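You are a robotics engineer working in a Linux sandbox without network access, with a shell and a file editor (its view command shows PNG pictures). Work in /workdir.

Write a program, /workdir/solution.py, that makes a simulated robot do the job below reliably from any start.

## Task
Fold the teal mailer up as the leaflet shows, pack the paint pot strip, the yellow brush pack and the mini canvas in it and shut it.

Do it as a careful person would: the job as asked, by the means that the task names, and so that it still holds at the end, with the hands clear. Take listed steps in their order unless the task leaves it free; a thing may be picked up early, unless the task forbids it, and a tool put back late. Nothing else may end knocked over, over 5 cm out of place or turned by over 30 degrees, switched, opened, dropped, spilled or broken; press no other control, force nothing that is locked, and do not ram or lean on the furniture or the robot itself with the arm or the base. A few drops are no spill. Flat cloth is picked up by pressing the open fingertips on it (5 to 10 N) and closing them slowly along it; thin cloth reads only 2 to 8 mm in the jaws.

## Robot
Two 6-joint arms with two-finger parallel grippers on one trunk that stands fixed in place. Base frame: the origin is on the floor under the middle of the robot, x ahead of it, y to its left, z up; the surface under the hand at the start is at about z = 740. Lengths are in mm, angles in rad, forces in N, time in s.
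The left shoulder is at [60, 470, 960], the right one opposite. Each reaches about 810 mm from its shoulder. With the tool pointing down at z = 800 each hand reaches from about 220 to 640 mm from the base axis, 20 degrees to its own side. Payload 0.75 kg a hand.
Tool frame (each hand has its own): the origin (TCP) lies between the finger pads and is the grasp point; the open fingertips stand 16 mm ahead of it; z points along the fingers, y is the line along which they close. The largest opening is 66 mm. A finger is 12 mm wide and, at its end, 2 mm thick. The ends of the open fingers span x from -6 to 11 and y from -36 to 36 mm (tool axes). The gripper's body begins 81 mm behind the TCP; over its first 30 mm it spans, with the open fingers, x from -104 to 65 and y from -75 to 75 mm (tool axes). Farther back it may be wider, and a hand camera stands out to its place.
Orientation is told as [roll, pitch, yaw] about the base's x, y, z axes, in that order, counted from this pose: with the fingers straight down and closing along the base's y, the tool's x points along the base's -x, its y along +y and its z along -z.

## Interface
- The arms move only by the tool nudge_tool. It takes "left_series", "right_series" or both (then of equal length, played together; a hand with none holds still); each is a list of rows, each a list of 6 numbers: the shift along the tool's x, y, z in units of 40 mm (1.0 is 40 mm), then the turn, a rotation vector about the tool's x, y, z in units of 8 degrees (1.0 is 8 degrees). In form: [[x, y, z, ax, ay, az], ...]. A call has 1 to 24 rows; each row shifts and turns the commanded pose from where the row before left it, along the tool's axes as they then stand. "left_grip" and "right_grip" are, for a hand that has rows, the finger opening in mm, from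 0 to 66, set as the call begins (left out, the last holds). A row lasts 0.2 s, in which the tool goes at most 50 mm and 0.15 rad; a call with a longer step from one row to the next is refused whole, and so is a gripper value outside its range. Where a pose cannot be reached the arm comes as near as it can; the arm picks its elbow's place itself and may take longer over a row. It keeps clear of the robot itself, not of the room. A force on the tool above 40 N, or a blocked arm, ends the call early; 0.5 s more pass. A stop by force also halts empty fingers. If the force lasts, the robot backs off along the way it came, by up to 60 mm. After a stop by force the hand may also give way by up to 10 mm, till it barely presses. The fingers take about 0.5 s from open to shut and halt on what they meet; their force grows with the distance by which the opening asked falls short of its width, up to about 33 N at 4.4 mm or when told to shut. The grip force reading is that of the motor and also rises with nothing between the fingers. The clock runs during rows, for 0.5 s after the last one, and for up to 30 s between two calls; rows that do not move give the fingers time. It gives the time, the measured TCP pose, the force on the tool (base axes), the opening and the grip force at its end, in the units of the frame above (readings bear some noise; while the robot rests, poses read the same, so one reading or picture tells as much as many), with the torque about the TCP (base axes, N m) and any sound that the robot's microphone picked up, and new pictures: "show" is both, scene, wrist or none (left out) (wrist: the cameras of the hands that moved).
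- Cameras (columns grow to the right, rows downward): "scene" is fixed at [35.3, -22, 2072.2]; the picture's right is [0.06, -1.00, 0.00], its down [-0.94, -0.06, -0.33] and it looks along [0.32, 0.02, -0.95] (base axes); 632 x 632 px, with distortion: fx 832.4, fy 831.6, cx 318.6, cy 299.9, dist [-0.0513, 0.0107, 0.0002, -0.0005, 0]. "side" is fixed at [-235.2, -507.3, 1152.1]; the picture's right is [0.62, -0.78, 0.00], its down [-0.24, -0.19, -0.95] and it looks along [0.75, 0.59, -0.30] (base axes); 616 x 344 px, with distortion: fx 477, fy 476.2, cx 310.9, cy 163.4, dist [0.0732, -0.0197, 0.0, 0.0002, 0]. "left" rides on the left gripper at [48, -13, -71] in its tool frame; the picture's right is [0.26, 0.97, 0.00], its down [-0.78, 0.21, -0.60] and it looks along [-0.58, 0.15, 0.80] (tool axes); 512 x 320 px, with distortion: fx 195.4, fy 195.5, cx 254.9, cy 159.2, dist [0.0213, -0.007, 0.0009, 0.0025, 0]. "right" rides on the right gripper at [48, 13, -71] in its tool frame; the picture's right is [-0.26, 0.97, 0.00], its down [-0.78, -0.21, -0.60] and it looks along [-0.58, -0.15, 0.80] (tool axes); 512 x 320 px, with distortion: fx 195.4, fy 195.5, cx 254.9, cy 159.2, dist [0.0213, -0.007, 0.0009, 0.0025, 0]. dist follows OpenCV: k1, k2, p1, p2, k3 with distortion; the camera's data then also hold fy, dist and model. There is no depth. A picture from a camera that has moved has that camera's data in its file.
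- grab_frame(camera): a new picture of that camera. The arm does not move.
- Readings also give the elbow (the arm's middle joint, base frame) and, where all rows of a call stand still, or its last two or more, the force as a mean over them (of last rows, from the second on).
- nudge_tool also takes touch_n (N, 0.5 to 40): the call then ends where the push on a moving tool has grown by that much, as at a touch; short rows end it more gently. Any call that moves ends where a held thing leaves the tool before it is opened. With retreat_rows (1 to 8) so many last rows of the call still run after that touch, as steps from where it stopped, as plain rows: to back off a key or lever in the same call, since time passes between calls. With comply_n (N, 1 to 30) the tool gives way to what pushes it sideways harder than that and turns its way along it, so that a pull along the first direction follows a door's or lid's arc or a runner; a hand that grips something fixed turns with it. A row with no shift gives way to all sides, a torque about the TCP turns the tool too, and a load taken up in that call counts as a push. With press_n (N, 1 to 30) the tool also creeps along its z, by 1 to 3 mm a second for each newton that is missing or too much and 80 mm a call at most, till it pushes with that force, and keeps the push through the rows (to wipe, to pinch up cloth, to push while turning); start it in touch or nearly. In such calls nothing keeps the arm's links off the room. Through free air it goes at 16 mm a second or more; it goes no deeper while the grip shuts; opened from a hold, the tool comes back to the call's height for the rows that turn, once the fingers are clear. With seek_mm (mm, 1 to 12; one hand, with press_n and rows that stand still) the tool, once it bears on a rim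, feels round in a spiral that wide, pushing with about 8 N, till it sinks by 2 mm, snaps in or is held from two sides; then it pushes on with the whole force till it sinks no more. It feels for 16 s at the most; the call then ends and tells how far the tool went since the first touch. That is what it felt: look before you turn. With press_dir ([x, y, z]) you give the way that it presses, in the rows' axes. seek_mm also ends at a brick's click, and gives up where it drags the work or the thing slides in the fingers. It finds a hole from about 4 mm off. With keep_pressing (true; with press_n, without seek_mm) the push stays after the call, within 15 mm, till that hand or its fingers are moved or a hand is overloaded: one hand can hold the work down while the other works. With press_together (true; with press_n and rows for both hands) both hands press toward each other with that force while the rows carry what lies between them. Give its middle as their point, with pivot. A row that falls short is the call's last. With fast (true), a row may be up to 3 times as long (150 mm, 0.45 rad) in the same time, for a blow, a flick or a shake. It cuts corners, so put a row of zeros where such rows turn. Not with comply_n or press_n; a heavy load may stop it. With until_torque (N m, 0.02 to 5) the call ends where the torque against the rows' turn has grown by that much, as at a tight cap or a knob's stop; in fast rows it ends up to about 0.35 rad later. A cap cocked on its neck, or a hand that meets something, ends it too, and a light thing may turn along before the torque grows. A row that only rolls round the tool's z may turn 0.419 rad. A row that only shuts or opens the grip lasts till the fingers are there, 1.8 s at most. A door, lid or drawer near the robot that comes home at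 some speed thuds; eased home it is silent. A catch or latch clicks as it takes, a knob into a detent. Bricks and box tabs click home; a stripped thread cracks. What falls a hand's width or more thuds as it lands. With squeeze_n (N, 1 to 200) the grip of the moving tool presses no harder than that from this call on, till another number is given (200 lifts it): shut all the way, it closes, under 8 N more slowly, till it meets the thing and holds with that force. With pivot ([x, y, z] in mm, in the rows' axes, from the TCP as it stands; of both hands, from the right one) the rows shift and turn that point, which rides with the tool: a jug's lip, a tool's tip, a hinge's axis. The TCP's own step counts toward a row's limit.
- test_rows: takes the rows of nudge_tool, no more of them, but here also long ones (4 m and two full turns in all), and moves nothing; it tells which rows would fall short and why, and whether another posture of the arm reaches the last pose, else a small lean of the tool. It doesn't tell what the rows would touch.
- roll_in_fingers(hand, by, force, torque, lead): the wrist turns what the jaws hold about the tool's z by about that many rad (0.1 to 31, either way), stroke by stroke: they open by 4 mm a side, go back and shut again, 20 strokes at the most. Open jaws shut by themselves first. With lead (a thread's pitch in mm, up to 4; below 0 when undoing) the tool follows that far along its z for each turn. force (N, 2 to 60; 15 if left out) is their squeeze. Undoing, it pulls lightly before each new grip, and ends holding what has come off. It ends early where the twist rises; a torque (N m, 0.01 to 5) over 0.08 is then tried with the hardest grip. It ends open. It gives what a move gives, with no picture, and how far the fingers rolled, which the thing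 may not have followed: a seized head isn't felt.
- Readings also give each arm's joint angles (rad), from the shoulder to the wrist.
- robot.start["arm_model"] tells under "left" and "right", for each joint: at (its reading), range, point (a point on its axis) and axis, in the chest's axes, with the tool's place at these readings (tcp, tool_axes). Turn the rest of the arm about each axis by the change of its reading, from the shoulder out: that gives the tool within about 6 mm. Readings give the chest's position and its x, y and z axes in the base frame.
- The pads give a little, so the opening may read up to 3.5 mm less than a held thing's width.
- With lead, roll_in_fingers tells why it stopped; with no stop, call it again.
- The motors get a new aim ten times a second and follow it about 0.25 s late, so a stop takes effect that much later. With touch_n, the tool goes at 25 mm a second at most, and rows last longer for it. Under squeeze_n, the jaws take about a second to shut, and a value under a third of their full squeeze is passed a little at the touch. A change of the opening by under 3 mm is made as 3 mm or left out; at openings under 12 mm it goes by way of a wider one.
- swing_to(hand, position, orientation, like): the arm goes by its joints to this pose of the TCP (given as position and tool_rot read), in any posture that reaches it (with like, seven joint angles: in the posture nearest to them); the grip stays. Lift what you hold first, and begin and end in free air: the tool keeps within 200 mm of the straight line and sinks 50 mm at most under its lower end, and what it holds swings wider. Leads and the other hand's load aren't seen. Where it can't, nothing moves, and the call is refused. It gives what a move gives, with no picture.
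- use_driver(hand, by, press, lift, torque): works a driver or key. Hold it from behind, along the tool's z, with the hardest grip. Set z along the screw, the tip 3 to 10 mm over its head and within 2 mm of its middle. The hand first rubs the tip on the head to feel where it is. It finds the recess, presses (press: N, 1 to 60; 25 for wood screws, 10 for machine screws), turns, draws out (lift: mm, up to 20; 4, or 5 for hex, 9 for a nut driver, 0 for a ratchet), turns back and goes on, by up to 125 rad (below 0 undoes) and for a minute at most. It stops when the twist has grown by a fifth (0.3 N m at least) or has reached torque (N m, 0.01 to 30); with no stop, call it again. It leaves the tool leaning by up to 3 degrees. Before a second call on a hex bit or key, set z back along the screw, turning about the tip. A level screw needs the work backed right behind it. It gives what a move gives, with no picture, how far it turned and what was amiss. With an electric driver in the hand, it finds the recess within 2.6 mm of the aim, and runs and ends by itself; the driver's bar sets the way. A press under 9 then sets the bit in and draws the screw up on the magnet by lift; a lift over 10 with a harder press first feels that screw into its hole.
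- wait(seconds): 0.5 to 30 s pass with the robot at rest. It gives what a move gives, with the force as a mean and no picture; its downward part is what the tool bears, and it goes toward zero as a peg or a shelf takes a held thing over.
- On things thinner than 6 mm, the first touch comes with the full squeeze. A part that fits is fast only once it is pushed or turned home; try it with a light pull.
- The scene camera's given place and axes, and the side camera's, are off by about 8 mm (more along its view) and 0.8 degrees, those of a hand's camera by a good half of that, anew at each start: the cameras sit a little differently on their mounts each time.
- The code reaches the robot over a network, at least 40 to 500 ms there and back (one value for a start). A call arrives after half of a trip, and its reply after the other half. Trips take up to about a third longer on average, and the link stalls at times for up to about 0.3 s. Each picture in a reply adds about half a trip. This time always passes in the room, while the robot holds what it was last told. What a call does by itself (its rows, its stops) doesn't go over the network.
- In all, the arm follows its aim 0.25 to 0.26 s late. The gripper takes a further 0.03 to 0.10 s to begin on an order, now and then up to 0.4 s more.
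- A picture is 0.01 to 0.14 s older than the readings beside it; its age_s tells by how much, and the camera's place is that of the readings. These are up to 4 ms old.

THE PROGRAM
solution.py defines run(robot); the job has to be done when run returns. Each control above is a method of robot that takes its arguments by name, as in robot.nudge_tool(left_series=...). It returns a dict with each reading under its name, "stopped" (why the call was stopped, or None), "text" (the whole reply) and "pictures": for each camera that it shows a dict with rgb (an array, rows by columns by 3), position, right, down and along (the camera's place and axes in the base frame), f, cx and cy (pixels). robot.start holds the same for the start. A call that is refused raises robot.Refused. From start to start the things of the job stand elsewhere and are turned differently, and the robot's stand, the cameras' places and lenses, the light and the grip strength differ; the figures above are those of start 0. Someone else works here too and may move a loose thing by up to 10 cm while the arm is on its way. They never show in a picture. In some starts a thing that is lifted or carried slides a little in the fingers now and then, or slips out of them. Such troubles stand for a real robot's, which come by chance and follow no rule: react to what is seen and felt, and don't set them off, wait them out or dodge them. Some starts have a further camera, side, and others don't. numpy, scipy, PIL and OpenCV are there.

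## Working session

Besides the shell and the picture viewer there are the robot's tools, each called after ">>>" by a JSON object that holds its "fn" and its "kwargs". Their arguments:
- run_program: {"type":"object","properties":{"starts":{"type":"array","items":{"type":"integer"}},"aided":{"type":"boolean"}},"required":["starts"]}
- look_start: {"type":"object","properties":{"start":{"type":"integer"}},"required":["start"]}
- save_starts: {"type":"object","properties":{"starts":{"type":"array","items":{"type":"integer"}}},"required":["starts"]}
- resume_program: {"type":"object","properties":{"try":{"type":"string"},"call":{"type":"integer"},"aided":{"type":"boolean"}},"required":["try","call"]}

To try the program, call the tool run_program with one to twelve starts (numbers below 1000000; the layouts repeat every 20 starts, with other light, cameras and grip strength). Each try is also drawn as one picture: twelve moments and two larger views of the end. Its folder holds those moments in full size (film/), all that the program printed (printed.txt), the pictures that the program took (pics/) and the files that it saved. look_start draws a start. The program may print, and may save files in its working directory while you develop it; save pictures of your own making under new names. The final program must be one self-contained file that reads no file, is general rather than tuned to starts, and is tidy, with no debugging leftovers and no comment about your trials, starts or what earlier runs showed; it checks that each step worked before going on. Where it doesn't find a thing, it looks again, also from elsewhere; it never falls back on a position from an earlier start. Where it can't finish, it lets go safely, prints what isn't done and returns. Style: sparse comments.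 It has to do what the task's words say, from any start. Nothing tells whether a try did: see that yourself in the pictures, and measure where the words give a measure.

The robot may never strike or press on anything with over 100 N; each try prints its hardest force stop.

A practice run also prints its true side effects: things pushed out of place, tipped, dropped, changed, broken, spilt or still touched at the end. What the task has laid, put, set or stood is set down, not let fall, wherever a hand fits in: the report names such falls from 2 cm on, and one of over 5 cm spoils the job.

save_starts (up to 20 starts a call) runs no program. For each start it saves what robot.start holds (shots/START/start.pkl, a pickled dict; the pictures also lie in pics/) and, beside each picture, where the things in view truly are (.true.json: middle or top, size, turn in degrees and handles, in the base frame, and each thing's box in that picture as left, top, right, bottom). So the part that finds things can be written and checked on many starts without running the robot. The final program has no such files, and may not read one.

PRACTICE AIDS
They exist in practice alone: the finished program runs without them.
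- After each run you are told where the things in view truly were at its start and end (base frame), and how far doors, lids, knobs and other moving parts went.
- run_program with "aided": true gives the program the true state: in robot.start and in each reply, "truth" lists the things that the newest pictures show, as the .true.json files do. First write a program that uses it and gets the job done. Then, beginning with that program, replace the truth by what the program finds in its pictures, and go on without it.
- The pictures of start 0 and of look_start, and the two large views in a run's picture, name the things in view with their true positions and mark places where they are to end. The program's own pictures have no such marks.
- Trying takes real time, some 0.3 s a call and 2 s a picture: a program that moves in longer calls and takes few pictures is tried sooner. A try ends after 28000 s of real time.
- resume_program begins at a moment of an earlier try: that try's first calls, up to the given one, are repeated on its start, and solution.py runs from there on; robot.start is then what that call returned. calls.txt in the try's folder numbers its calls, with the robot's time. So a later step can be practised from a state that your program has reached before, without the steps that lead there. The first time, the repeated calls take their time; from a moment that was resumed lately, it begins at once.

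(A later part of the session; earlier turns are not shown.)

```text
truly, at the end (base frame, mm): teal mailer middle [443.0, 15.0, 741.0], turned -94.0 degrees; paint pot strip middle [468.0, 17.0, 752.0], turned -94.0 degrees; teal mailer inside top [447.0, 14.0, 743.0], turned -94.0 degrees; yellow brush pack middle [431.0, 18.0, 751.0], turned -93.0 degrees; mini canvas middle [446.0, 16.0, 769.0], turned -93.0 degrees; teal mailer left wall top middle [450.0, 115.0, 801.0], turned to 80.5 degrees (shut 90.0, open 0.0); teal mailer right wall top middle [436.0, -85.0, 801.0], turned to 81.1 degrees (shut 90.0, open 0.0); teal mailer left front ear middle [415.0, 117.0, 770.0], turned to 89.5 degrees (shut 90.0, open 0.0); teal mailer left outer wall middle [450.0, 118.0, 771.0], turned to 89.6 degrees (shut 90.0, open 0.0); teal mailer right front ear middle [402.0, -83.0, 770.0], turned to 89.5 degrees (shut 90.0, open 0.0); teal mailer right outer wall middle [436.0, -89.0, 771.0], turned to 89.6 degrees (shut 90.0, open 0.0); teal mailer left inner wall middle [449.0, 111.0, 773.0], turned to 98.7 degrees (shut 90.0, open 0.0); teal mailer left lid wing middle [449.0, 105.0, 776.0], turned to 94.0 degrees (shut 90.0, open 0.0); teal mailer right inner wall middle [437.0, -81.0, 773.0], turned to 98.2 degrees (shut 90.0, open 0.0); teal mailer right lid wing middle [437.0, -77.0, 776.0], turned to 90.5 degrees (shut 90.0, open 0.0); teal mailer right back ear middle [470.0, -87.0, 769.0], turned to 89.6 degrees (shut 90.0, open 0.0)
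truly, parts that move: teal mailer left outer wall turns from 90 (shut) to 0 (open) degrees: 0 at the start, 0 to 90.4 on the way, 89.6 at the end; teal mailer left wall top turns from 90 (shut) to 0 (open) degrees: 0 at the start, -0.2 to 98.6 on the way, 80.5 at the end; teal mailer left back ear turns from 90 (shut) to 0 (open) degrees: 0 at the start, -72.4 to 149.5 on the way, 89.6 at the end; teal mailer left inner wall turns from 90 (shut) to 0 (open) degrees: 0 at the start, 0 to 111.9 on the way, 98.7 at the end; teal mailer left front ear turns from 90 (shut) to 0 (open) degrees: -0 at the start, -69.7 to 150.6 on the way, 89.5 at the end; teal mailer back wall turns from 90 (shut) to 0 (open) degrees: -0 at the start, -0.1 to 160.4 on the way, 91.2 at the end; teal mailer front wall turns from 90 (shut) to 0 (open) degrees: 0 at the start, 0 to 160.4 on the way, 89.2 at the end; teal mailer right inner wall turns from 90 (shut) to 0 (open) degrees: 0 at the start, 0 to 108.6 on the way, 98.2 at the end

start 206: the program ran to its end; ended at 1376 s after 665 calls; force stops 0; side effects: none; picture: runs/085_start206/film.png
truly, at the start (base frame, mm): teal mailer middle [323.0, 116.0, 741.0], turned -97.0 degrees; paint pot strip middle [722.0, 313.0, 749.0], turned 153.0 degrees; teal mailer inside top [327.0, 115.0, 743.0], turned -97.0 degrees; yellow brush pack middle [577.0, -180.0, 748.0], turned -154.0 degrees; mini canvas middle [370.0, -283.0, 748.0], turned -173.0 degrees; teal mailer right inner wall middle [298.0, -81.0, 741.0], turned to 0.0 degrees (shut 90.0, open 0.0); teal mailer right wall top middle [302.0, -49.0, 741.0], turned to 0.0 degrees (shut 90.0, open 0.0); teal mailer right outer wall middle [306.0, -16.0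, 741.0], turned to 0.0 degrees (shut 90.0, open 0.0); teal mailer right back ear middle [396.0, -22.0, 741.0], turned to 0.0 degrees (shut 90.0, open 0.0); teal mailer back wall middle [414.0, 104.0, 741.0], turned to -0.0 degrees (shut 90.0, open 0.0); teal mailer front wall middle [233.0, 127.0, 741.0], turned to 0.0 degrees (shut 90.0, open 0.0); teal mailer right front ear middle [218.0, 1.0, 741.0], turned to -0.0 degrees (shut 90.0, open 0.0); teal mailer left outer wall middle [340.0, 248.0, 741.0], turned to 0.0 degrees (shut 90.0, open 0.0); teal mailer right lid wing middle [489.0, -21.0, 741.0], turned to 0.0 degrees (shut 90.0, open 0.0); teal mailer left back ear middle [429.0, 230.0, 741.0], turned to 0.0 degrees (shut 90.0, open 0.0); teal mailer left front ear middle [251.0, 253.0, 741.0], turned to -0.0 degrees (shut 90.0, open 0.0)
truly, at the end (base frame, mm): teal mailer middle [411.0, 11.0, 741.0], turned -92.0 degrees; paint pot strip middle [444.0, 8.0, 752.0], turned -96.0 degrees; teal mailer inside top [415.0, 11.0, 743.0], turned -92.0 degrees; yellow brush pack middle [399.0, 14.0, 751.0], turned -92.0 degrees; mini canvas middle [413.0, 15.0, 769.0], turned -93.0 degrees; teal mailer right wall top middle [407.0, -89.0, 801.0], turned to 81.1 degrees (shut 90.0, open 0.0); teal mailer left wall top middle [414.0, 112.0, 801.0], turned to 80.4 degrees (shut 90.0, open 0.0); teal mailer left front ear middle [380.0, 113.0, 770.0], turned to 89.5 degrees (shut 90.0, open 0.0); teal mailer right front ear middle [373.0, -87.0, 770.0], turned to 89.5 degrees (shut 90.0, open 0.0); teal mailer right outer wall middle [407.0, -92.0, 771.0], turned to 89.6 degrees (shut 90.0, open 0.0); teal mailer left outer wall middle [414.0, 115.0, 771.0],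 turned to 89.6 degrees (shut 90.0, open 0.0); teal mailer right inner wall middle [407.0, -85.0, 773.0], turned to 98.1 degrees (shut 90.0, open 0.0); teal mailer left inner wall middle [414.0, 108.0, 773.0], turned to 98.8 degrees (shut 90.0, open 0.0); teal mailer left lid wing middle [414.0, 102.0, 776.0], turned to 92.7 degrees (shut 90.0, open 0.0); teal mailer right lid wing middle [407.0, -79.0, 776.0], turned to 93.6 degrees (shut 90.0, open 0.0); teal mailer right back ear middle [441.0, -90.0, 769.0], turned to 89.6 degrees (shut 90.0, open 0.0)
truly, parts that move: teal mailer right inner wall turns from 90 (shut) to 0 (open) degrees: 0 at the start, 0 to 108.6 on the way, 98.1 at the end; teal mailer right wall top turns from 90 (shut) to 0 (open) degrees: 0 at the start, -0.2 to 99.7 on the way, 81.1 at the end; teal mailer right outer wall turns from 90 (shut) to 0 (open) degrees: 0 at the start, 0 to 90.4 on the way, 89.6 at the end; teal mailer right back ear turns from 90 (shut) to 0 (open) degrees: 0 at the start, -77.9 to 154.6 on the way, 89.6 at the end; teal mailer back wall turns from 90 (shut) to 0 (open) degrees: -0 at the start, -0.1 to 162.1 on the way, 91.2 at the end; teal mailer front wall turns from 90 (shut) to 0 (open) degrees: 0 at the start, 0 to 160.8 on the way, 89.2 at the end; teal mailer right front ear turns from 90 (shut) to 0 (open) degrees: -0 at the start, -71.1 to 153.1 on the way, 89.5 at the end; teal mailer left outer wall turns from 90 (shut) to 0 (open) degrees: 0 at the start, 0 to 90.4 on the way, 89.6 at the end

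start 207: the program ran to its end; ended at 1344 s after 666 calls; force stops 0; side effects: none; picture: runs/085_start207/film.png
truly, at the start (base frame, mm): teal mailer middle [312.0, -65.0, 741.0], turned -94.0 degrees; paint pot strip middle [402.0, 263.0, 749.0], turned 17.0 degrees; teal mailer inside top [316.0, -65.0, 743.0], turned -94.0 degrees; yellow brush pack middle [558.0, -398.0, 748.0], turned -39.0 degrees; mini canvas middle [417.0, -304.0, 748.0], turned -58.0 degrees; teal mailer left outer wall middle [321.0, 68.0, 741.0], turned to 0.0 degrees (shut 90.0, open 0.0); teal mailer left back ear middle [410.0, 56.0, 741.0], turned to 0.0 degrees (shut 90.0, open 0.0); teal mailer left wall top middle [324.0, 100.0, 741.0], turned to 0.0 degrees (shut 90.0, open 0.0); teal mailer back wall middle [403.0, -71.0, 741.0], turned to -0.0 degrees (shut 90.0, open 0.0); teal mailer left inner wall middle [326.0, 133.0, 741.0], turned to 0.0 degrees (shut 90.0, open 0.0); teal mailer left front ear middle [231.0, 68.0, 741.0], turned to -0.0 degrees (shut 90.0, open 0.0); teal mailer front wall middle [222.0, -59.0, 741.0], turned to 0.0 degrees (shut 90.0, open 0.0); teal mailer left lid wing middle [501.0, 36.0, 741.0], turned to 0.0 degrees (shut 90.0, open 0.0); teal mailer lid middle [492.0, -78.0, 741.0], turned to -0.0 degrees (shut 90.0, open 0.0); teal mailer right outer wall middle [303.0, -198.0, 741.0], turned to 0.0 degrees (shut 90.0, open 0.0); teal mailer right back ear middle [393.0, -198.0, 741.0], turned to 0.0 degrees (shut 90.0, open 0.0)
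truly, at the end (base frame, mm): teal mailer middle [430.0, 19.0, 741.0], turned -91.0 degrees; paint pot strip middle [457.0, 19.0, 752.0], turned 89.0 degrees; teal mailer inside top [434.0, 19.0, 743.0], turned -91.0 degrees; yellow brush pack middle [418.0, 18.0, 751.0], turned -91.0 degrees; mini canvas middle [434.0, 14.0, 769.0], turned -91.0 degrees; teal mailer right wall top middle [429.0, -81.0, 801.0], turned to 80.6 degrees (shut 90.0, open 0.0); teal mailer left wall top middle [431.0, 119.0, 801.0], turned to 80.4 degrees (shut 90.0, open 0.0); teal mailer right front ear middle [395.0, -81.0, 770.0], turned to 89.5 degrees (shut 90.0, open 0.0); teal mailer left front ear middle [397.0, 119.0, 770.0], turned to 89.5 degrees (shut 90.0, open 0.0); teal mailer right outer wall middle [429.0, -85.0, 771.0], turned to 89.6 degrees (shut 90.0, open 0.0); teal mailer left outer wall middle [431.0, 122.0, 771.0], turned to 89.6 degrees (shut 90.0, open 0.0); teal mailer right inner wall middle [429.0, -77.0, 773.0], turned to 98.6 degrees (shut 90.0, open 0.0); teal mailer left inner wall middle [431.0, 115.0, 773.0], turned to 98.9 degrees (shut 90.0, open 0.0); teal mailer right lid wing middle [429.0, -71.0, 776.0], turned to 94.3 degrees (shut 90.0, open 0.0); teal mailer left lid wing middle [431.0, 110.0, 776.0], turned to 92.9 degrees (shut 90.0, open 0.0); teal mailer right back ear middle [463.0, -82.0, 769.0], turned to 89.6 degrees (shut 90.0, open 0.0)
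truly, parts that move: teal mailer left outer wall turns from 90 (shut) to 0 (open) degrees: 0 at the start, 0 to 90.4 on the way, 89.6 at the end; teal mailer left back ear turns from 90 (shut) to 0 (open) degrees: 0 at the start, -75 to 148.7 on the way, 89.6 at the end; teal mailer left wall top turns from 90 (shut) to 0 (open) degrees: 0 at the start, -0.2 to 98.6 on the way, 80.4 at the end; teal mailer back wall turns from 90 (shut) to 0 (open) degrees: -0 at the start, -0.1 to 161.5 on the way, 91 at the end; teal mailer left inner wall turns from 90 (shut) to 0 (open) degrees: 0 at the start, 0 to 111.9 on the way, 98.9 at the end; teal mailer left front ear turns from 90 (shut) to 0 (open) degrees: -0 at the start, -68.8 to 152.4 on the way, 89.5 at the end; teal mailer front wall turns from 90 (shut) to 0 (open) degrees: 0 at the start, 0 to 159.2 on the way, 89.3 at the end; teal mailer left lid wing turns from 90 (shut) to 0 (open) degrees: 0 at the start, -27.3 to 160.4 on the way, 92.9 at the end

start 208: the program ran to its end; ended at 1308 s after 598 calls; force stops 0; side effects: none; picture: runs/085_start208/film.png
truly, at the start (base frame, mm): teal mailer middle [281.0, 109.0, 741.0], turned -75.0 degrees; paint pot strip middle [534.0, 475.0, 749.0], turned 169.0 degrees; teal mailer inside top [284.0, 110.0, 743.0], turned -75.0 degrees; yellow brush pack middle [481.0, -165.0, 748.0], turned -77.0 degrees; mini canvas middle [264.0, -251.0, 748.0], turned 25.0 degrees; teal mailer right inner wall middle [331.0, -83.0, 741.0], turned to 0.0 degrees (shut 90.0, open 0.0); teal mailer right wall top middle [323.0, -52.0, 741.0], turned to 0.0 degrees (shut 90.0, open 0.0); teal mailer right outer wall middle [314.0, -20.0,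 741.0], turned to 0.0 degrees (shut 90.0, open 0.0); teal mailer right back ear middle [400.0, 8.0, 741.0], turned to 0.0 degrees (shut 90.0, open 0.0); teal mailer right front ear middle [226.0, -37.0, 741.0], turned to -0.0 degrees (shut 90.0, open 0.0); teal mailer left lid wing middle [427.0, 265.0, 741.0], turned to 0.0 degrees (shut 90.0, open 0.0); teal mailer left back ear middle [335.0, 255.0, 741.0], turned to 0.0 degrees (shut 90.0, open 0.0); teal mailer right lid wing middle [485.0, 45.0, 741.0], turned to 0.0 degrees (shut 90.0, open 0.0); teal mailer back wall middle [369.0, 132.0, 741.0], turned to -0.0 degrees (shut 90.0, open 0.0); teal mailer front wall middle [193.0, 86.0, 741.0], turned to 0.0 degrees (shut 90.0, open 0.0); teal mailer lid middle [455.0, 154.0, 741.0], turned to -0.0 degrees (shut 90.0, open 0.0)
truly, at the end (base frame, mm): teal mailer middle [411.0, 4.0, 741.0], turned -95.0 degrees; paint pot strip middle [438.0, 5.0, 752.0], turned 85.0 degrees; teal mailer inside top [415.0, 4.0, 743.0], turned -95.0 degrees; yellow brush pack middle [399.0, -1.0, 751.0], turned -96.0 degrees; mini canvas middle [411.0, 2.0, 769.0], turned 85.0 degrees; teal mailer right wall top middle [403.0, -96.0, 801.0], turned to 80.6 degrees (shut 90.0, open 0.0); teal mailer left wall top middle [420.0, 104.0, 801.0], turned to 81.1 degrees (shut 90.0, open 0.0); teal mailer left front ear middle [386.0, 107.0, 770.0], turned to 89.5 degrees (shut 90.0, open 0.0); teal mailer right front ear middle [368.0, -93.0, 770.0], turned to 89.5 degrees (shut 90.0, open 0.0); teal mailer right outer wall middle [402.0, -99.0, 771.0], turned to 89.6 degrees (shut 90.0, open 0.0); teal mailer left outer wall middle [420.0, 107.0, 771.0], turned to 89.6 degrees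 (shut 90.0, open 0.0); teal mailer right inner wall middle [403.0, -92.0, 773.0], turned to 98.6 degrees (shut 90.0, open 0.0); teal mailer left inner wall middle [420.0, 100.0, 773.0], turned to 98.1 degrees (shut 90.0, open 0.0); teal mailer left lid wing middle [419.0, 95.0, 776.0], turned to 92.3 degrees (shut 90.0, open 0.0); teal mailer right lid wing middle [403.0, -86.0, 776.0], turned to 92.8 degrees (shut 90.0, open 0.0); teal mailer right back ear middle [436.0, -98.0, 769.0], turned to 89.6 degrees (shut 90.0, open 0.0)
truly, parts that move: teal mailer right inner wall turns from 90 (shut) to 0 (open) degrees: 0 at the start, 0 to 108.7 on the way, 98.6 at the end; teal mailer right wall top turns from 90 (shut) to 0 (open) degrees: 0 at the start, -0.2 to 99.6 on the way, 80.6 at the end; teal mailer right outer wall turns from 90 (shut) to 0 (open) degrees: 0 at the start, 0 to 90.4 on the way, 89.6 at the end; teal mailer right back ear turns from 90 (shut) to 0 (open) degrees: 0 at the start, -77 to 150.5 on the way, 89.6 at the end; teal mailer right front ear turns from 90 (shut) to 0 (open) degrees: -0 at the start, -70.9 to 155.6 on the way, 89.5 at the end; teal mailer left lid wing turns from 90 (shut) to 0 (open) degrees: 0 at the start, -28.1 to 158.6 on the way, 92.3 at the end; teal mailer left back ear turns from 90 (shut) to 0 (open) degrees: 0 at the start, -77 to 152.1 on the way, 89.6 at the end; teal mailer right lid wing turns from 90 (shut) to 0 (open) degrees: 0 at the start, 0 to 159.6 on the way, 92.8 at the end

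start 209: the program ran to its end; ended at 1284 s after 681 calls; force stops 0; side effects: none; picture: runs/085_start209/film.png
truly, at the start (base frame, mm): teal mailer middle [301.0, -62.0, 741.0], turned -56.0 degrees; paint pot strip middle [527.0, 270.0, 749.0], turned -125.0 degrees; teal mailer inside top [304.0, -60.0, 743.0], turned -56.0 degrees; yellow brush pack middle [523.0, -328.0, 748.0], turned -6.0 degrees; mini canvas middle [279.0, -337.0, 748.0], turned -174.0 degrees; teal mailer left back ear middle [304.0, 94.0, 741.0], turned to 0.0 degrees (shut 90.0, open 0.0); teal mailer left outer wall middle [227.0, 48.0, 741.0], turned to 0.0 degrees (shut 90.0, open 0.0); teal mailer left wall top middle [208.0, 76.0, 741.0], turned to 0.0 degrees (shut 90.0, open 0.0); teal mailer right wall top middle [393.0, -200.0, 741.0], turned to 0.0 degrees (shut 90.0, open 0.0); teal mailer left inner wall middle [190.0, 103.0, 741.0], turned to 0.0 degrees (shut 90.0, open 0.0); teal mailer right outer wall middle [375.0, -173.0, 741.0], turned to 0.0 degrees (shut 90.0, open 0.0); teal mailer right front ear middle [297.0, -218.0, 741.0], turned to -0.0 degrees (shut 90.0, open 0.0); teal mailer right inner wall middle [411.0, -227.0, 741.0], turned to 0.0 degrees (shut 90.0, open 0.0); teal mailer back wall middle [376.0, -11.0, 741.0], turned to -0.0 degrees (shut 90.0, open 0.0); teal mailer left lid wing middle [388.0, 134.0, 741.0], turned to 0.0 degrees (shut 90.0, open 0.0); teal mailer left front ear middle [155.0, -6.0, 741.0], turned to -0.0 degrees (shut 90.0, open 0.0)
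truly, at the end (base frame, mm): teal mailer middle [416.0, 7.0, 741.0], turned -95.0 degrees; paint pot strip middle [444.0, 6.0, 752.0], turned -94.0 degrees; teal mailer inside top [420.0, 7.0, 743.0], turned -95.0 degrees; yellow brush pack middle [406.0, 14.0, 751.0], turned -94.0 degrees; mini canvas middle [423.0, 12.0, 769.0], turned -95.0 degrees; teal mailer right wall top middle [408.0, -92.0, 801.0], turned to 80.0 degrees (shut 90.0, open 0.0); teal mailer left wall top middle [424.0, 107.0, 801.0], turned to 80.5 degrees (shut 90.0, open 0.0); teal mailer left front ear middle [390.0, 110.0, 770.0], turned to 89.5 degrees (shut 90.0, open 0.0); teal mailer right front ear middle [373.0, -90.0, 770.0], turned to 89.5 degrees (shut 90.0, open 0.0); teal mailer right outer wall middle [408.0, -96.0, 771.0], turned to 89.6 degrees (shut 90.0, open 0.0); teal mailer left outer wall middle [424.0, 111.0, 771.0], turned to 89.6 degrees (shut 90.0, open 0.0); teal mailer left inner wall middle [424.0, 104.0, 773.0], turned to 98.7 degrees (shut 90.0, open 0.0); teal mailer right inner wall middle [408.0, -89.0, 773.0], turned to 99.2 degrees (shut 90.0, open 0.0); teal mailer left lid wing middle [423.0, 99.0, 776.0], turned to 89.8 degrees (shut 90.0, open 0.0); teal mailer right lid wing middle [408.0, -83.0, 776.0], turned to 92.7 degrees (shut 90.0, open 0.0); teal mailer right back ear middle [441.0, -95.0, 769.0], turned to 89.6 degrees (shut 90.0, open 0.0)
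truly, parts that move: teal mailer left back ear turns from 90 (shut) to 0 (open) degrees: 0 at the start, -76.6 to 152.4 on the way, 89.6 at the end; teal mailer left outer wall turns from 90 (shut) to 0 (open) degrees: 0 at the start, -0.1 to 90.4 on the way, 89.6 at the end; teal mailer left wall top turns from 90 (shut) to 0 (open) degrees: 0 at the start, -0.2 to 99.5 on the way, 80.5 at the end; teal mailer right wall top turns from 90 (shut) to 0 (open) degrees: 0 at the start, -0.2 to 99.6 on the way, 80 at the end; teal mailer left inner wall turns from 90 (shut) to 0 (open) degrees: 0 at the start, 0 to 113.2 on the way, 98.7 at the end; teal mailer right outer wall turns from 90 (shut) to 0 (open) degrees: 0 at the start, -0.2 to 90.4 on the way, 89.6 at the end; teal mailer right front ear turns from 90 (shut) to 0 (open) degrees: -0 at the start, -76.2 to 152.7 on the way, 89.5 at the end; teal mailer right inner wall turns from 90 (shut) to 0 (open) degrees: 0 at the start, 0 to 113.6 on the way, 99.2 at the end
```

```bash
cd /workdir; ls runs | tail -15; ls runs/085_start200 runs/085_start200/film; cat src/[a-h]_*.py | diff - solution.py && echo same; cat dev/lib.py | head -60
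```

```text
078_start27
078_start29
082_start29
083_start14
084_start23
085_start200
085_start201
085_start202
085_start203
085_start204
085_start205
085_start206
085_start207
085_start208
085_start209
runs/085_start200:
calls.txt
film
film.png
pics
printed.txt
solution.py

runs/085_start200/film:
00_0s.png
01_52s.png
02_145s.png
03_260s.png
04_464s.png
05_582s.png
06_828s.png
07_944s.png
08_1014s.png
09_1094s.png
10_1218s.png
11_1304s.png
same
import pickle, json, glob, sys, time
for f in sorted(glob.glob('/workdir/src/[a-h]_*.py')): exec(compile(open(f).read(), f, 'exec'))
np.set_printoptions(precision=1, suppress=True, linewidth=200)
def start(s): return pickle.load(open(f'/workdir/shots/{s}/start.pkl','rb'))
def truth(s,cam='scene'):
    t=json.load(open(f'/workdir/shots/{s}/pics/000_{cam}.true.json')); t=t if isinstance(t,list) else t.get('things',t)
    return {e['name']:e for e in t}
def rawview(p): return View(p,p['position'],camera_axes(p))
def grid(ims,n,path='/workdir/tmp/v.png'):
    ims=list(ims); ims+=[ims[0]*0]*(-len(ims)%n)
    cv2.imwrite(path,np.vstack([np.hstack(ims[i:i+n]) for i in range(0,len(ims),n)])[...,::-1])
```

```bash
cd /workdir; python3 - <<'E'
import cv2,glob,numpy as np
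ims=[]
for s in range(200,210):
    f=sorted(glob.glob(f'runs/085_start{s}/film/*.png'))[-1]
    im=cv2.imread(f); print(f,im.shape)
    im=cv2.resize(im,(480,int(480*im.shape[0]/im.shape[1])))
    cv2.putText(im,str(s),(5,20),0,0.7,(0,0,255),2); ims.append(im)
ims+= [ims[0]*0]*2
cv2.imwrite('tmp/v.png',np.vstack([np.hstack(ims[i:i+4]) for i in range(0,12,4)]))
E
ls runs/085_start200/pics | tail -8; cat runs/085_start200/printed.txt | tail -20
```

```text
runs/085_start200/film/11_1304s.png (400, 640, 3)
runs/085_start201/film/11_1175s.png (400, 640, 3)
runs/085_start202/film/11_1411s.png (400, 640, 3)
runs/085_start203/film/11_1233s.png (400, 640, 3)
runs/085_start204/film/11_1242s.png (400, 640, 3)
runs/085_start205/film/11_1303s.png (400, 640, 3)
runs/085_start206/film/11_1376s.png (400, 640, 3)
runs/085_start207/film/11_1344s.png (400, 640, 3)
runs/085_start208/film/11_1308s.png (400, 640, 3)
runs/085_start209/film/11_1284s.png (400, 640, 3)
630_right.json
630_right.png
650_scene.json
650_scene.png
651_left.json
651_left.png
652_right.json
652_right.png
```

View /workdir/tmp/v.png

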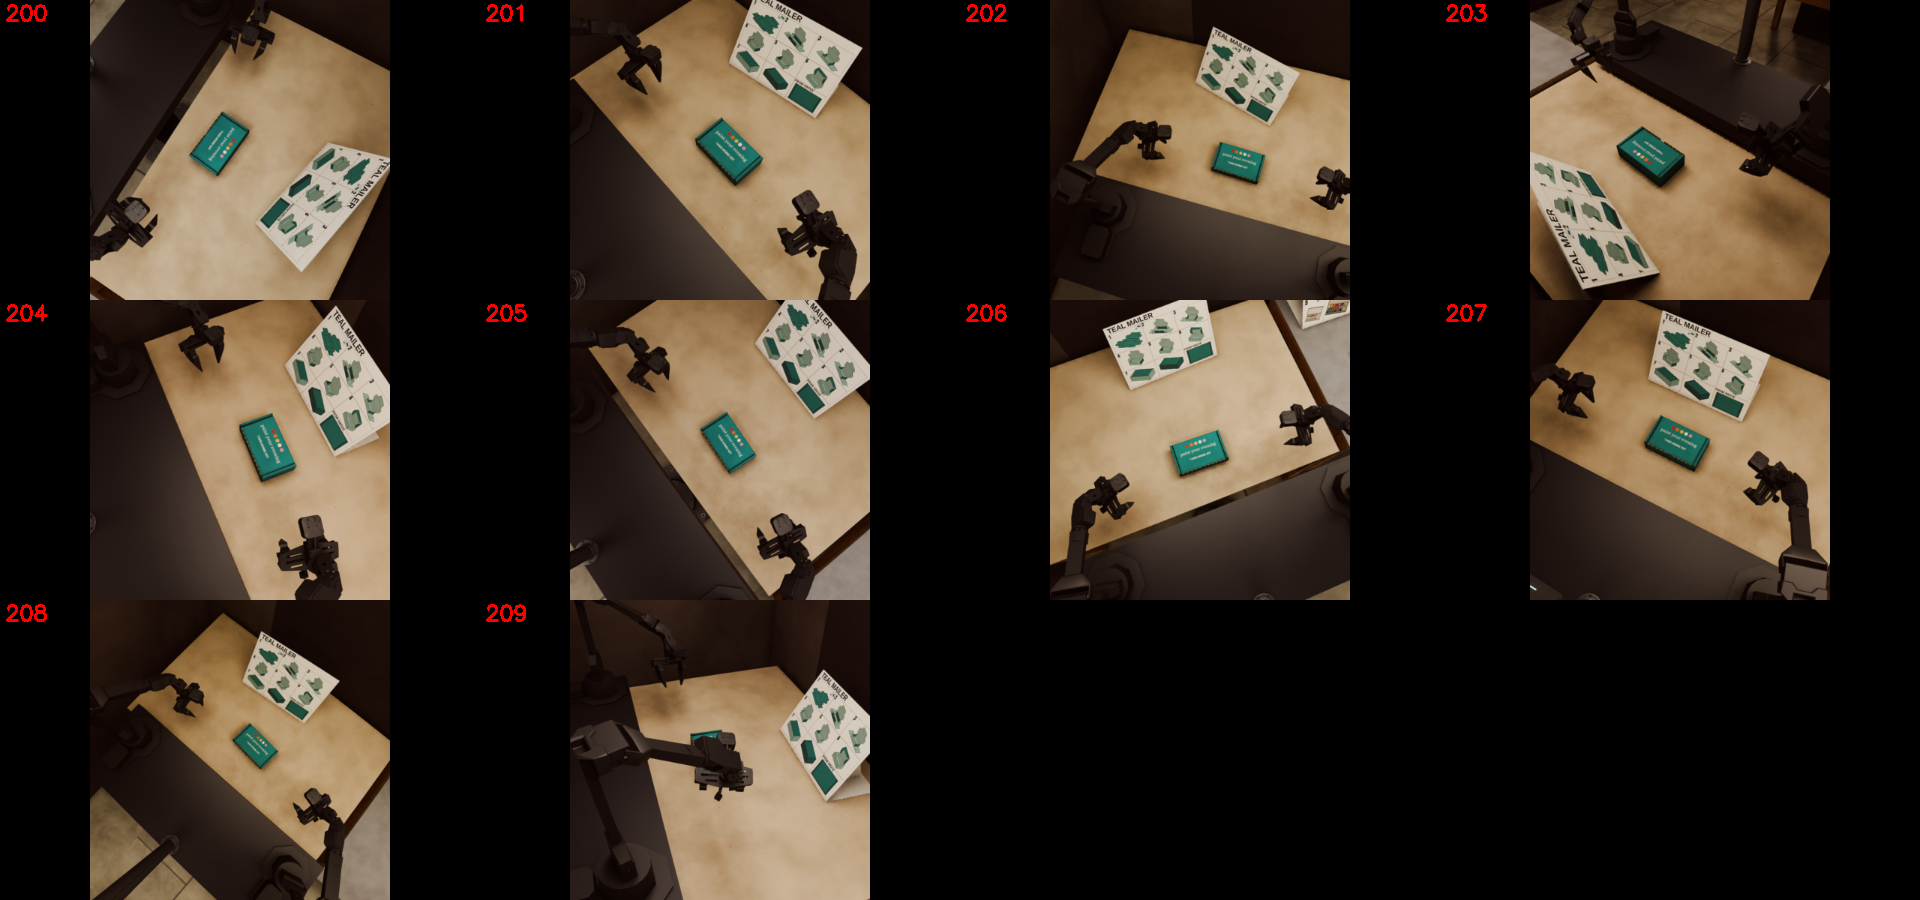

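```bash
cd /workdir; python3 - <<'E'
import cv2,glob,numpy as np
ims=[]
for s in range(200,210):
    f=sorted(glob.glob(f'runs/085_start{s}/pics/*_scene.png'),key=lambda x:int(x.split('/')[-1].split('_')[0]))[-1]
    im=cv2.imread(f)
    hsv=cv2.cvtColor(im,cv2.COLOR_BGR2HSV)
    m=((hsv[...,0]>70)&(hsv[...,0]<100)&(hsv[...,1]>120)).astype(np.uint8)
    m=cv2.morphologyEx(m,cv2.MORPH_CLOSE,np.ones((5,5),np.uint8))
    n,l,st,c=cv2.connectedComponentsWithStats(m)
    k=1+np.argmax(st[1:,4]); x,y=c[k].astype(int)
    cr=cv2.getRectSubPix(im,(130,100),(float(x),float(y)))
    cr=cv2.resize(cr,(390,300),interpolation=cv2.INTER_CUBIC)
    cv2.putText(cr,str(s),(5,20),0,0.7,(0,0,255),2); ims.append(cr)
cv2.imwrite('tmp/v.png',np.vstack([np.hstack(ims[i:i+5]) for i in range(0,10,5)]))
E
```

```text
(no output)
```

View /workdir/tmp/v.png

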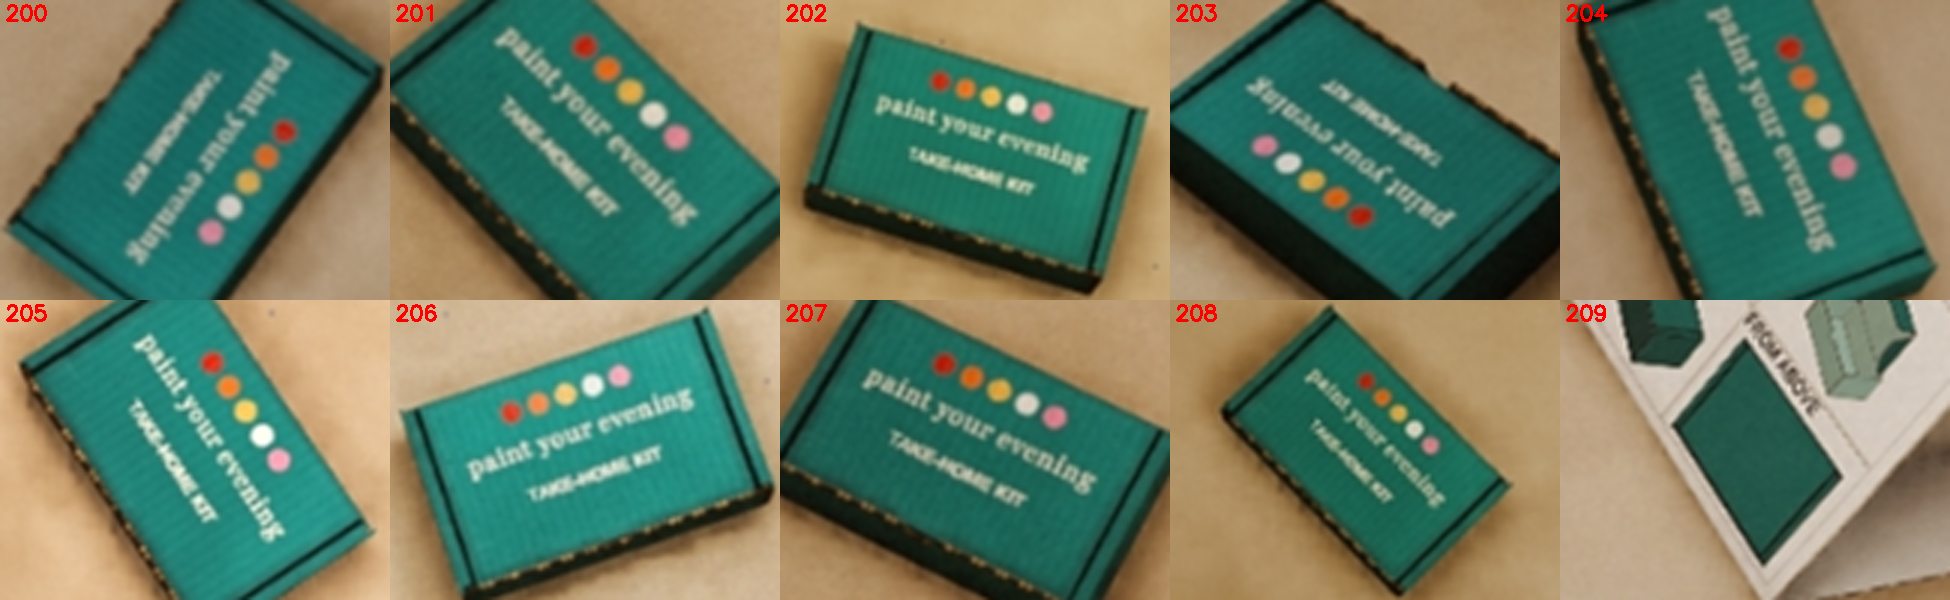

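>>> {"fn": "run_program", "kwargs": {"starts": [210,211,212,213,214,215,216,217,218,219]}}

```text
start 210: the program ran to its end; ended at 1363 s after 714 calls; force stops 0; side effects: none; picture: runs/086_start210/film.png
truly, at the start (base frame, mm): teal mailer middle [286.0, 10.0, 741.0], turned -92.0 degrees; paint pot strip middle [467.0, 305.0, 749.0], turned 61.0 degrees; teal mailer inside top [290.0, 10.0, 743.0], turned -92.0 degrees; yellow brush pack middle [518.0, -186.0, 748.0], turned -9.0 degrees; mini canvas middle [357.0, -305.0, 748.0], turned -34.0 degrees; teal mailer left back ear middle [380.0, 134.0, 741.0], turned to 0.0 degrees (shut 90.0, open 0.0); teal mailer left outer wall middle [291.0, 143.0, 741.0], turned to 0.0 degrees (shut 90.0, open 0.0); teal mailer left wall top middle [292.0, 176.0, 741.0], turned to 0.0 degrees (shut 90.0, open 0.0); teal mailer right back ear middle [371.0, -120.0, 741.0], turned to 0.0 degrees (shut 90.0, open 0.0); teal mailer left inner wall middle [293.0, 208.0, 741.0], turned to 0.0 degrees (shut 90.0, open 0.0); teal mailer right inner wall middle [279.0, -188.0, 741.0], turned to 0.0 degrees (shut 90.0, open 0.0); teal mailer right wall top middle [280.0, -156.0, 741.0], turned to 0.0 degrees (shut 90.0, open 0.0); teal mailer back wall middle [377.0, 7.0, 741.0], turned to -0.0 degrees (shut 90.0, open 0.0); teal mailer right outer wall middle [281.0, -123.0, 741.0], turned to 0.0 degrees (shut 90.0, open 0.0); teal mailer left lid wing middle [472.0, 117.0, 741.0], turned to 0.0 degrees (shut 90.0, open 0.0); teal mailer left front ear middle [201.0, 141.0, 741.0], turned to -0.0 degrees (shut 90.0, open 0.0)
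truly, at the end (base frame, mm): teal mailer middle [434.0, 23.0, 741.0], turned -99.0 degrees; paint pot strip middle [464.0, 15.0, 752.0], turned 80.0 degrees; teal mailer inside top [438.0, 23.0, 743.0], turned -99.0 degrees; yellow brush pack middle [422.0, 27.0, 751.0], turned -99.0 degrees; mini canvas middle [437.0, 22.0, 769.0], turned -99.0 degrees; teal mailer right wall top middle [418.0, -76.0, 801.0], turned to 80.5 degrees (shut 90.0, open 0.0); teal mailer left wall top middle [450.0, 122.0, 801.0], turned to 80.6 degrees (shut 90.0, open 0.0); teal mailer left front ear middle [416.0, 128.0, 770.0], turned to 89.5 degrees (shut 90.0, open 0.0); teal mailer right outer wall middle [418.0, -79.0, 771.0], turned to 89.6 degrees (shut 90.0, open 0.0); teal mailer right front ear middle [384.0, -70.0, 770.0], turned to 89.5 degrees (shut 90.0, open 0.0); teal mailer right inner wall middle [419.0, -72.0, 773.0], turned to 98.7 degrees (shut 90.0, open 0.0); teal mailer right lid wing middle [419.0, -67.0, 776.0], turned to 90.8 degrees (shut 90.0, open 0.0); teal mailer left outer wall middle [451.0, 125.0, 771.0], turned to 89.6 degrees (shut 90.0, open 0.0); teal mailer right back ear middle [451.0, -81.0, 769.0], turned to 89.6 degrees (shut 90.0, open 0.0); teal mailer left inner wall middle [450.0, 118.0, 773.0], turned to 98.7 degrees (shut 90.0, open 0.0); teal mailer left lid wing middle [449.0, 113.0, 776.0], turned to 91.4 degrees (shut 90.0, open 0.0)
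truly, parts that move: teal mailer left back ear turns from 90 (shut) to 0 (open) degrees: 0 at the start, -77.6 to 152.2 on the way, 89.6 at the end; teal mailer left outer wall turns from 90 (shut) to 0 (open) degrees: 0 at the start, 0 to 90.4 on the way, 89.6 at the end; teal mailer left wall top turns from 90 (shut) to 0 (open) degrees: 0 at the start, -0.2 to 99.4 on the way, 80.6 at the end; teal mailer right back ear turns from 90 (shut) to 0 (open) degrees: 0 at the start, -77.6 to 148.3 on the way, 89.6 at the end; teal mailer left inner wall turns from 90 (shut) to 0 (open) degrees: 0 at the start, 0 to 109.6 on the way, 98.7 at the end; teal mailer right inner wall turns from 90 (shut) to 0 (open) degrees: 0 at the start, 0 to 113.1 on the way, 98.7 at the end; teal mailer right wall top turns from 90 (shut) to 0 (open) degrees: 0 at the start, -0.2 to 99.7 on the way, 80.5 at the end; teal mailer back wall turns from 90 (shut) to 0 (open) degrees: -0 at the start, -0.1 to 162.1 on the way, 91.2 at the end

start 211: the program ran to its end; ended at 1293 s after 682 calls; force stops 0; side effects: none; picture: runs/086_start211/film.png
truly, at the start (base frame, mm): teal mailer middle [356.0, -95.0, 741.0], turned -117.0 degrees; paint pot strip middle [575.0, 341.0, 749.0], turned 90.0 degrees; teal mailer inside top [360.0, -97.0, 743.0], turned -117.0 degrees; yellow brush pack middle [560.0, -404.0, 748.0], turned 131.0 degrees; mini canvas middle [398.0, -308.0, 748.0], turned -141.0 degrees; teal mailer left front ear middle [334.0, 59.0, 741.0], turned to -0.0 degrees (shut 90.0, open 0.0); teal mailer left outer wall middle [416.0, 23.0, 741.0], turned to 0.0 degrees (shut 90.0, open 0.0); teal mailer left wall top middle [431.0, 53.0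, 741.0], turned to 0.0 degrees (shut 90.0, open 0.0); teal mailer front wall middle [275.0, -54.0, 741.0], turned to 0.0 degrees (shut 90.0, open 0.0); teal mailer left inner wall middle [446.0, 82.0, 741.0], turned to 0.0 degrees (shut 90.0, open 0.0); teal mailer left back ear middle [494.0, -22.0, 741.0], turned to 0.0 degrees (shut 90.0, open 0.0); teal mailer right back ear middle [378.0, -249.0, 741.0], turned to 0.0 degrees (shut 90.0, open 0.0); teal mailer right outer wall middle [296.0, -214.0, 741.0], turned to 0.0 degrees (shut 90.0, open 0.0); teal mailer right wall top middle [281.0, -243.0, 741.0], turned to 0.0 degrees (shut 90.0, open 0.0); teal mailer back wall middle [437.0, -136.0, 741.0], turned to -0.0 degrees (shut 90.0, open 0.0); teal mailer right inner wall middle [266.0, -272.0, 741.0], turned to 0.0 degrees (shut 90.0, open 0.0)
truly, at the end (base frame, mm): teal mailer middle [417.0, 22.0, 741.0], turned -89.0 degrees; paint pot strip middle [447.0, 23.0, 752.0], turned 92.0 degrees; teal mailer inside top [421.0, 22.0, 743.0], turned -89.0 degrees; yellow brush pack middle [407.0, 22.0, 751.0], turned 92.0 degrees; mini canvas middle [421.0, 24.0, 769.0], turned -89.0 degrees; teal mailer left wall top middle [415.0, 122.0, 801.0], turned to 80.9 degrees (shut 90.0, open 0.0); teal mailer right wall top middle [419.0, -79.0, 801.0], turned to 80.6 degrees (shut 90.0, open 0.0); teal mailer left front ear middle [381.0, 121.0, 770.0], turned to 89.5 degrees (shut 90.0, open 0.0); teal mailer left outer wall middle [415.0, 125.0, 771.0], turned to 89.6 degrees (shut 90.0, open 0.0); teal mailer right front ear middle [385.0, -79.0, 770.0], turned to 89.5 degrees (shut 90.0, open 0.0); teal mailer left inner wall middle [415.0, 118.0, 773.0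], turned to 98.3 degrees (shut 90.0, open 0.0); teal mailer left lid wing middle [415.0, 113.0, 776.0], turned to 90.9 degrees (shut 90.0, open 0.0); teal mailer right outer wall middle [420.0, -82.0, 771.0], turned to 89.6 degrees (shut 90.0, open 0.0); teal mailer right inner wall middle [419.0, -75.0, 773.0], turned to 98.6 degrees (shut 90.0, open 0.0); teal mailer right lid wing middle [419.0, -71.0, 776.0], turned to 89.6 degrees (shut 90.0, open 0.0); teal mailer left back ear middle [449.0, 122.0, 769.0], turned to 89.6 degrees (shut 90.0, open 0.0)
truly, parts that move: teal mailer left front ear turns from 90 (shut) to 0 (open) degrees: -0 at the start, -69.8 to 158.5 on the way, 89.5 at the end; teal mailer left outer wall turns from 90 (shut) to 0 (open) degrees: 0 at the start, 0 to 90.5 on the way, 89.6 at the end; teal mailer left wall top turns from 90 (shut) to 0 (open) degrees: 0 at the start, -0.2 to 99.2 on the way, 80.9 at the end; teal mailer front wall turns from 90 (shut) to 0 (open) degrees: 0 at the start, 0 to 159.5 on the way, 89.3 at the end; teal mailer left inner wall turns from 90 (shut) to 0 (open) degrees: 0 at the start, 0 to 116.2 on the way, 98.3 at the end; teal mailer left back ear turns from 90 (shut) to 0 (open) degrees: 0 at the start, -76.6 to 146 on the way, 89.6 at the end; teal mailer right back ear turns from 90 (shut) to 0 (open) degrees: 0 at the start, -76.6 to 145.1 on the way, 89.6 at the end; teal mailer right outer wall turns from 90 (shut) to 0 (open) degrees: 0 at the start, 0 to 90.4 on the way, 89.6 at the end
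Trouble with the right side wall: the jaws do not go down over the wall

start 212: the program ran to its end; ended at 1379 s after 631 calls; force stops 0; side effects: none; picture: runs/086_start212/film.png
truly, at the start (base frame, mm): teal mailer middle [283.0, -102.0, 741.0], turned -100.0 degrees; paint pot strip middle [393.0, 249.0, 749.0], turned 18.0 degrees; teal mailer inside top [287.0, -103.0, 743.0], turned -100.0 degrees; yellow brush pack middle [641.0, -303.0, 748.0], turned 74.0 degrees; mini canvas middle [417.0, -490.0, 748.0], turned -69.0 degrees; teal mailer left back ear middle [393.0, 8.0, 741.0], turned to 0.0 degrees (shut 90.0, open 0.0); teal mailer left outer wall middle [306.0, 29.0, 741.0], turned to 0.0 degrees (shut 90.0, open 0.0); teal mailer left wall top middle [312.0, 61.0, 741.0], turned to 0.0 degrees (shut 90.0, open 0.0); teal mailer right inner wall middle [249.0, -297.0, 741.0], turned to 0.0 degrees (shut 90.0, open 0.0); teal mailer left inner wall middle [317.0, 93.0, 741.0], turned to 0.0 degrees (shut 90.0, open 0.0); teal mailer right wall top middle [254.0, -266.0, 741.0], turned to 0.0 degrees (shut 90.0, open 0.0); teal mailer right back ear middle [349.0, -243.0, 741.0], turned to 0.0 degrees (shut 90.0, open 0.0); teal mailer right outer wall middle [260.0, -233.0, 741.0], turned to 0.0 degrees (shut 90.0, open 0.0); teal mailer left lid wing middle [482.0, -22.0, 741.0], turned to 0.0 degrees (shut 90.0, open 0.0); teal mailer back wall middle [373.0, -118.0, 741.0], turned to -0.0 degrees (shut 90.0, open 0.0); teal mailer left front ear middle [217.0, 39.0, 741.0], turned to -0.0 degrees (shut 90.0, open 0.0)
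truly, at the end (base frame, mm): teal mailer middle [426.0, 14.0, 741.0], turned -91.0 degrees; paint pot strip middle [452.0, 7.0, 752.0], turned 90.0 degrees; teal mailer inside top [430.0, 14.0, 743.0], turned -91.0 degrees; yellow brush pack middle [413.0, 15.0, 751.0], turned 90.0 degrees; mini canvas middle [428.0, 12.0, 769.0], turned -90.0 degrees; teal mailer left wall top middle [427.0, 114.0, 801.0], turned to 80.8 degrees (shut 90.0, open 0.0); teal mailer right wall top middle [425.0, -86.0, 801.0], turned to 80.5 degrees (shut 90.0, open 0.0); teal mailer left front ear middle [392.0, 115.0, 770.0], turned to 89.5 degrees (shut 90.0, open 0.0); teal mailer left outer wall middle [427.0, 118.0, 771.0], turned to 89.6 degrees (shut 90.0, open 0.0); teal mailer right front ear middle [390.0, -86.0, 770.0], turned to 89.5 degrees (shut 90.0, open 0.0); teal mailer left inner wall middle [427.0, 111.0, 773.0], turned to 98.4 degrees (shut 90.0, open 0.0); teal mailer left lid wing middle [427.0, 104.0, 776.0], turned to 94.8 degrees (shut 90.0, open 0.0); teal mailer right outer wall middle [425.0, -89.0, 771.0], turned to 89.6 degrees (shut 90.0, open 0.0); teal mailer right inner wall middle [425.0, -82.0, 773.0], turned to 98.7 degrees (shut 90.0, open 0.0); teal mailer left back ear middle [461.0, 114.0, 769.0], turned to 89.6 degrees (shut 90.0, open 0.0); teal mailer right lid wing middle [425.0, -75.0, 776.0], turned to 96.4 degrees (shut 90.0, open 0.0)
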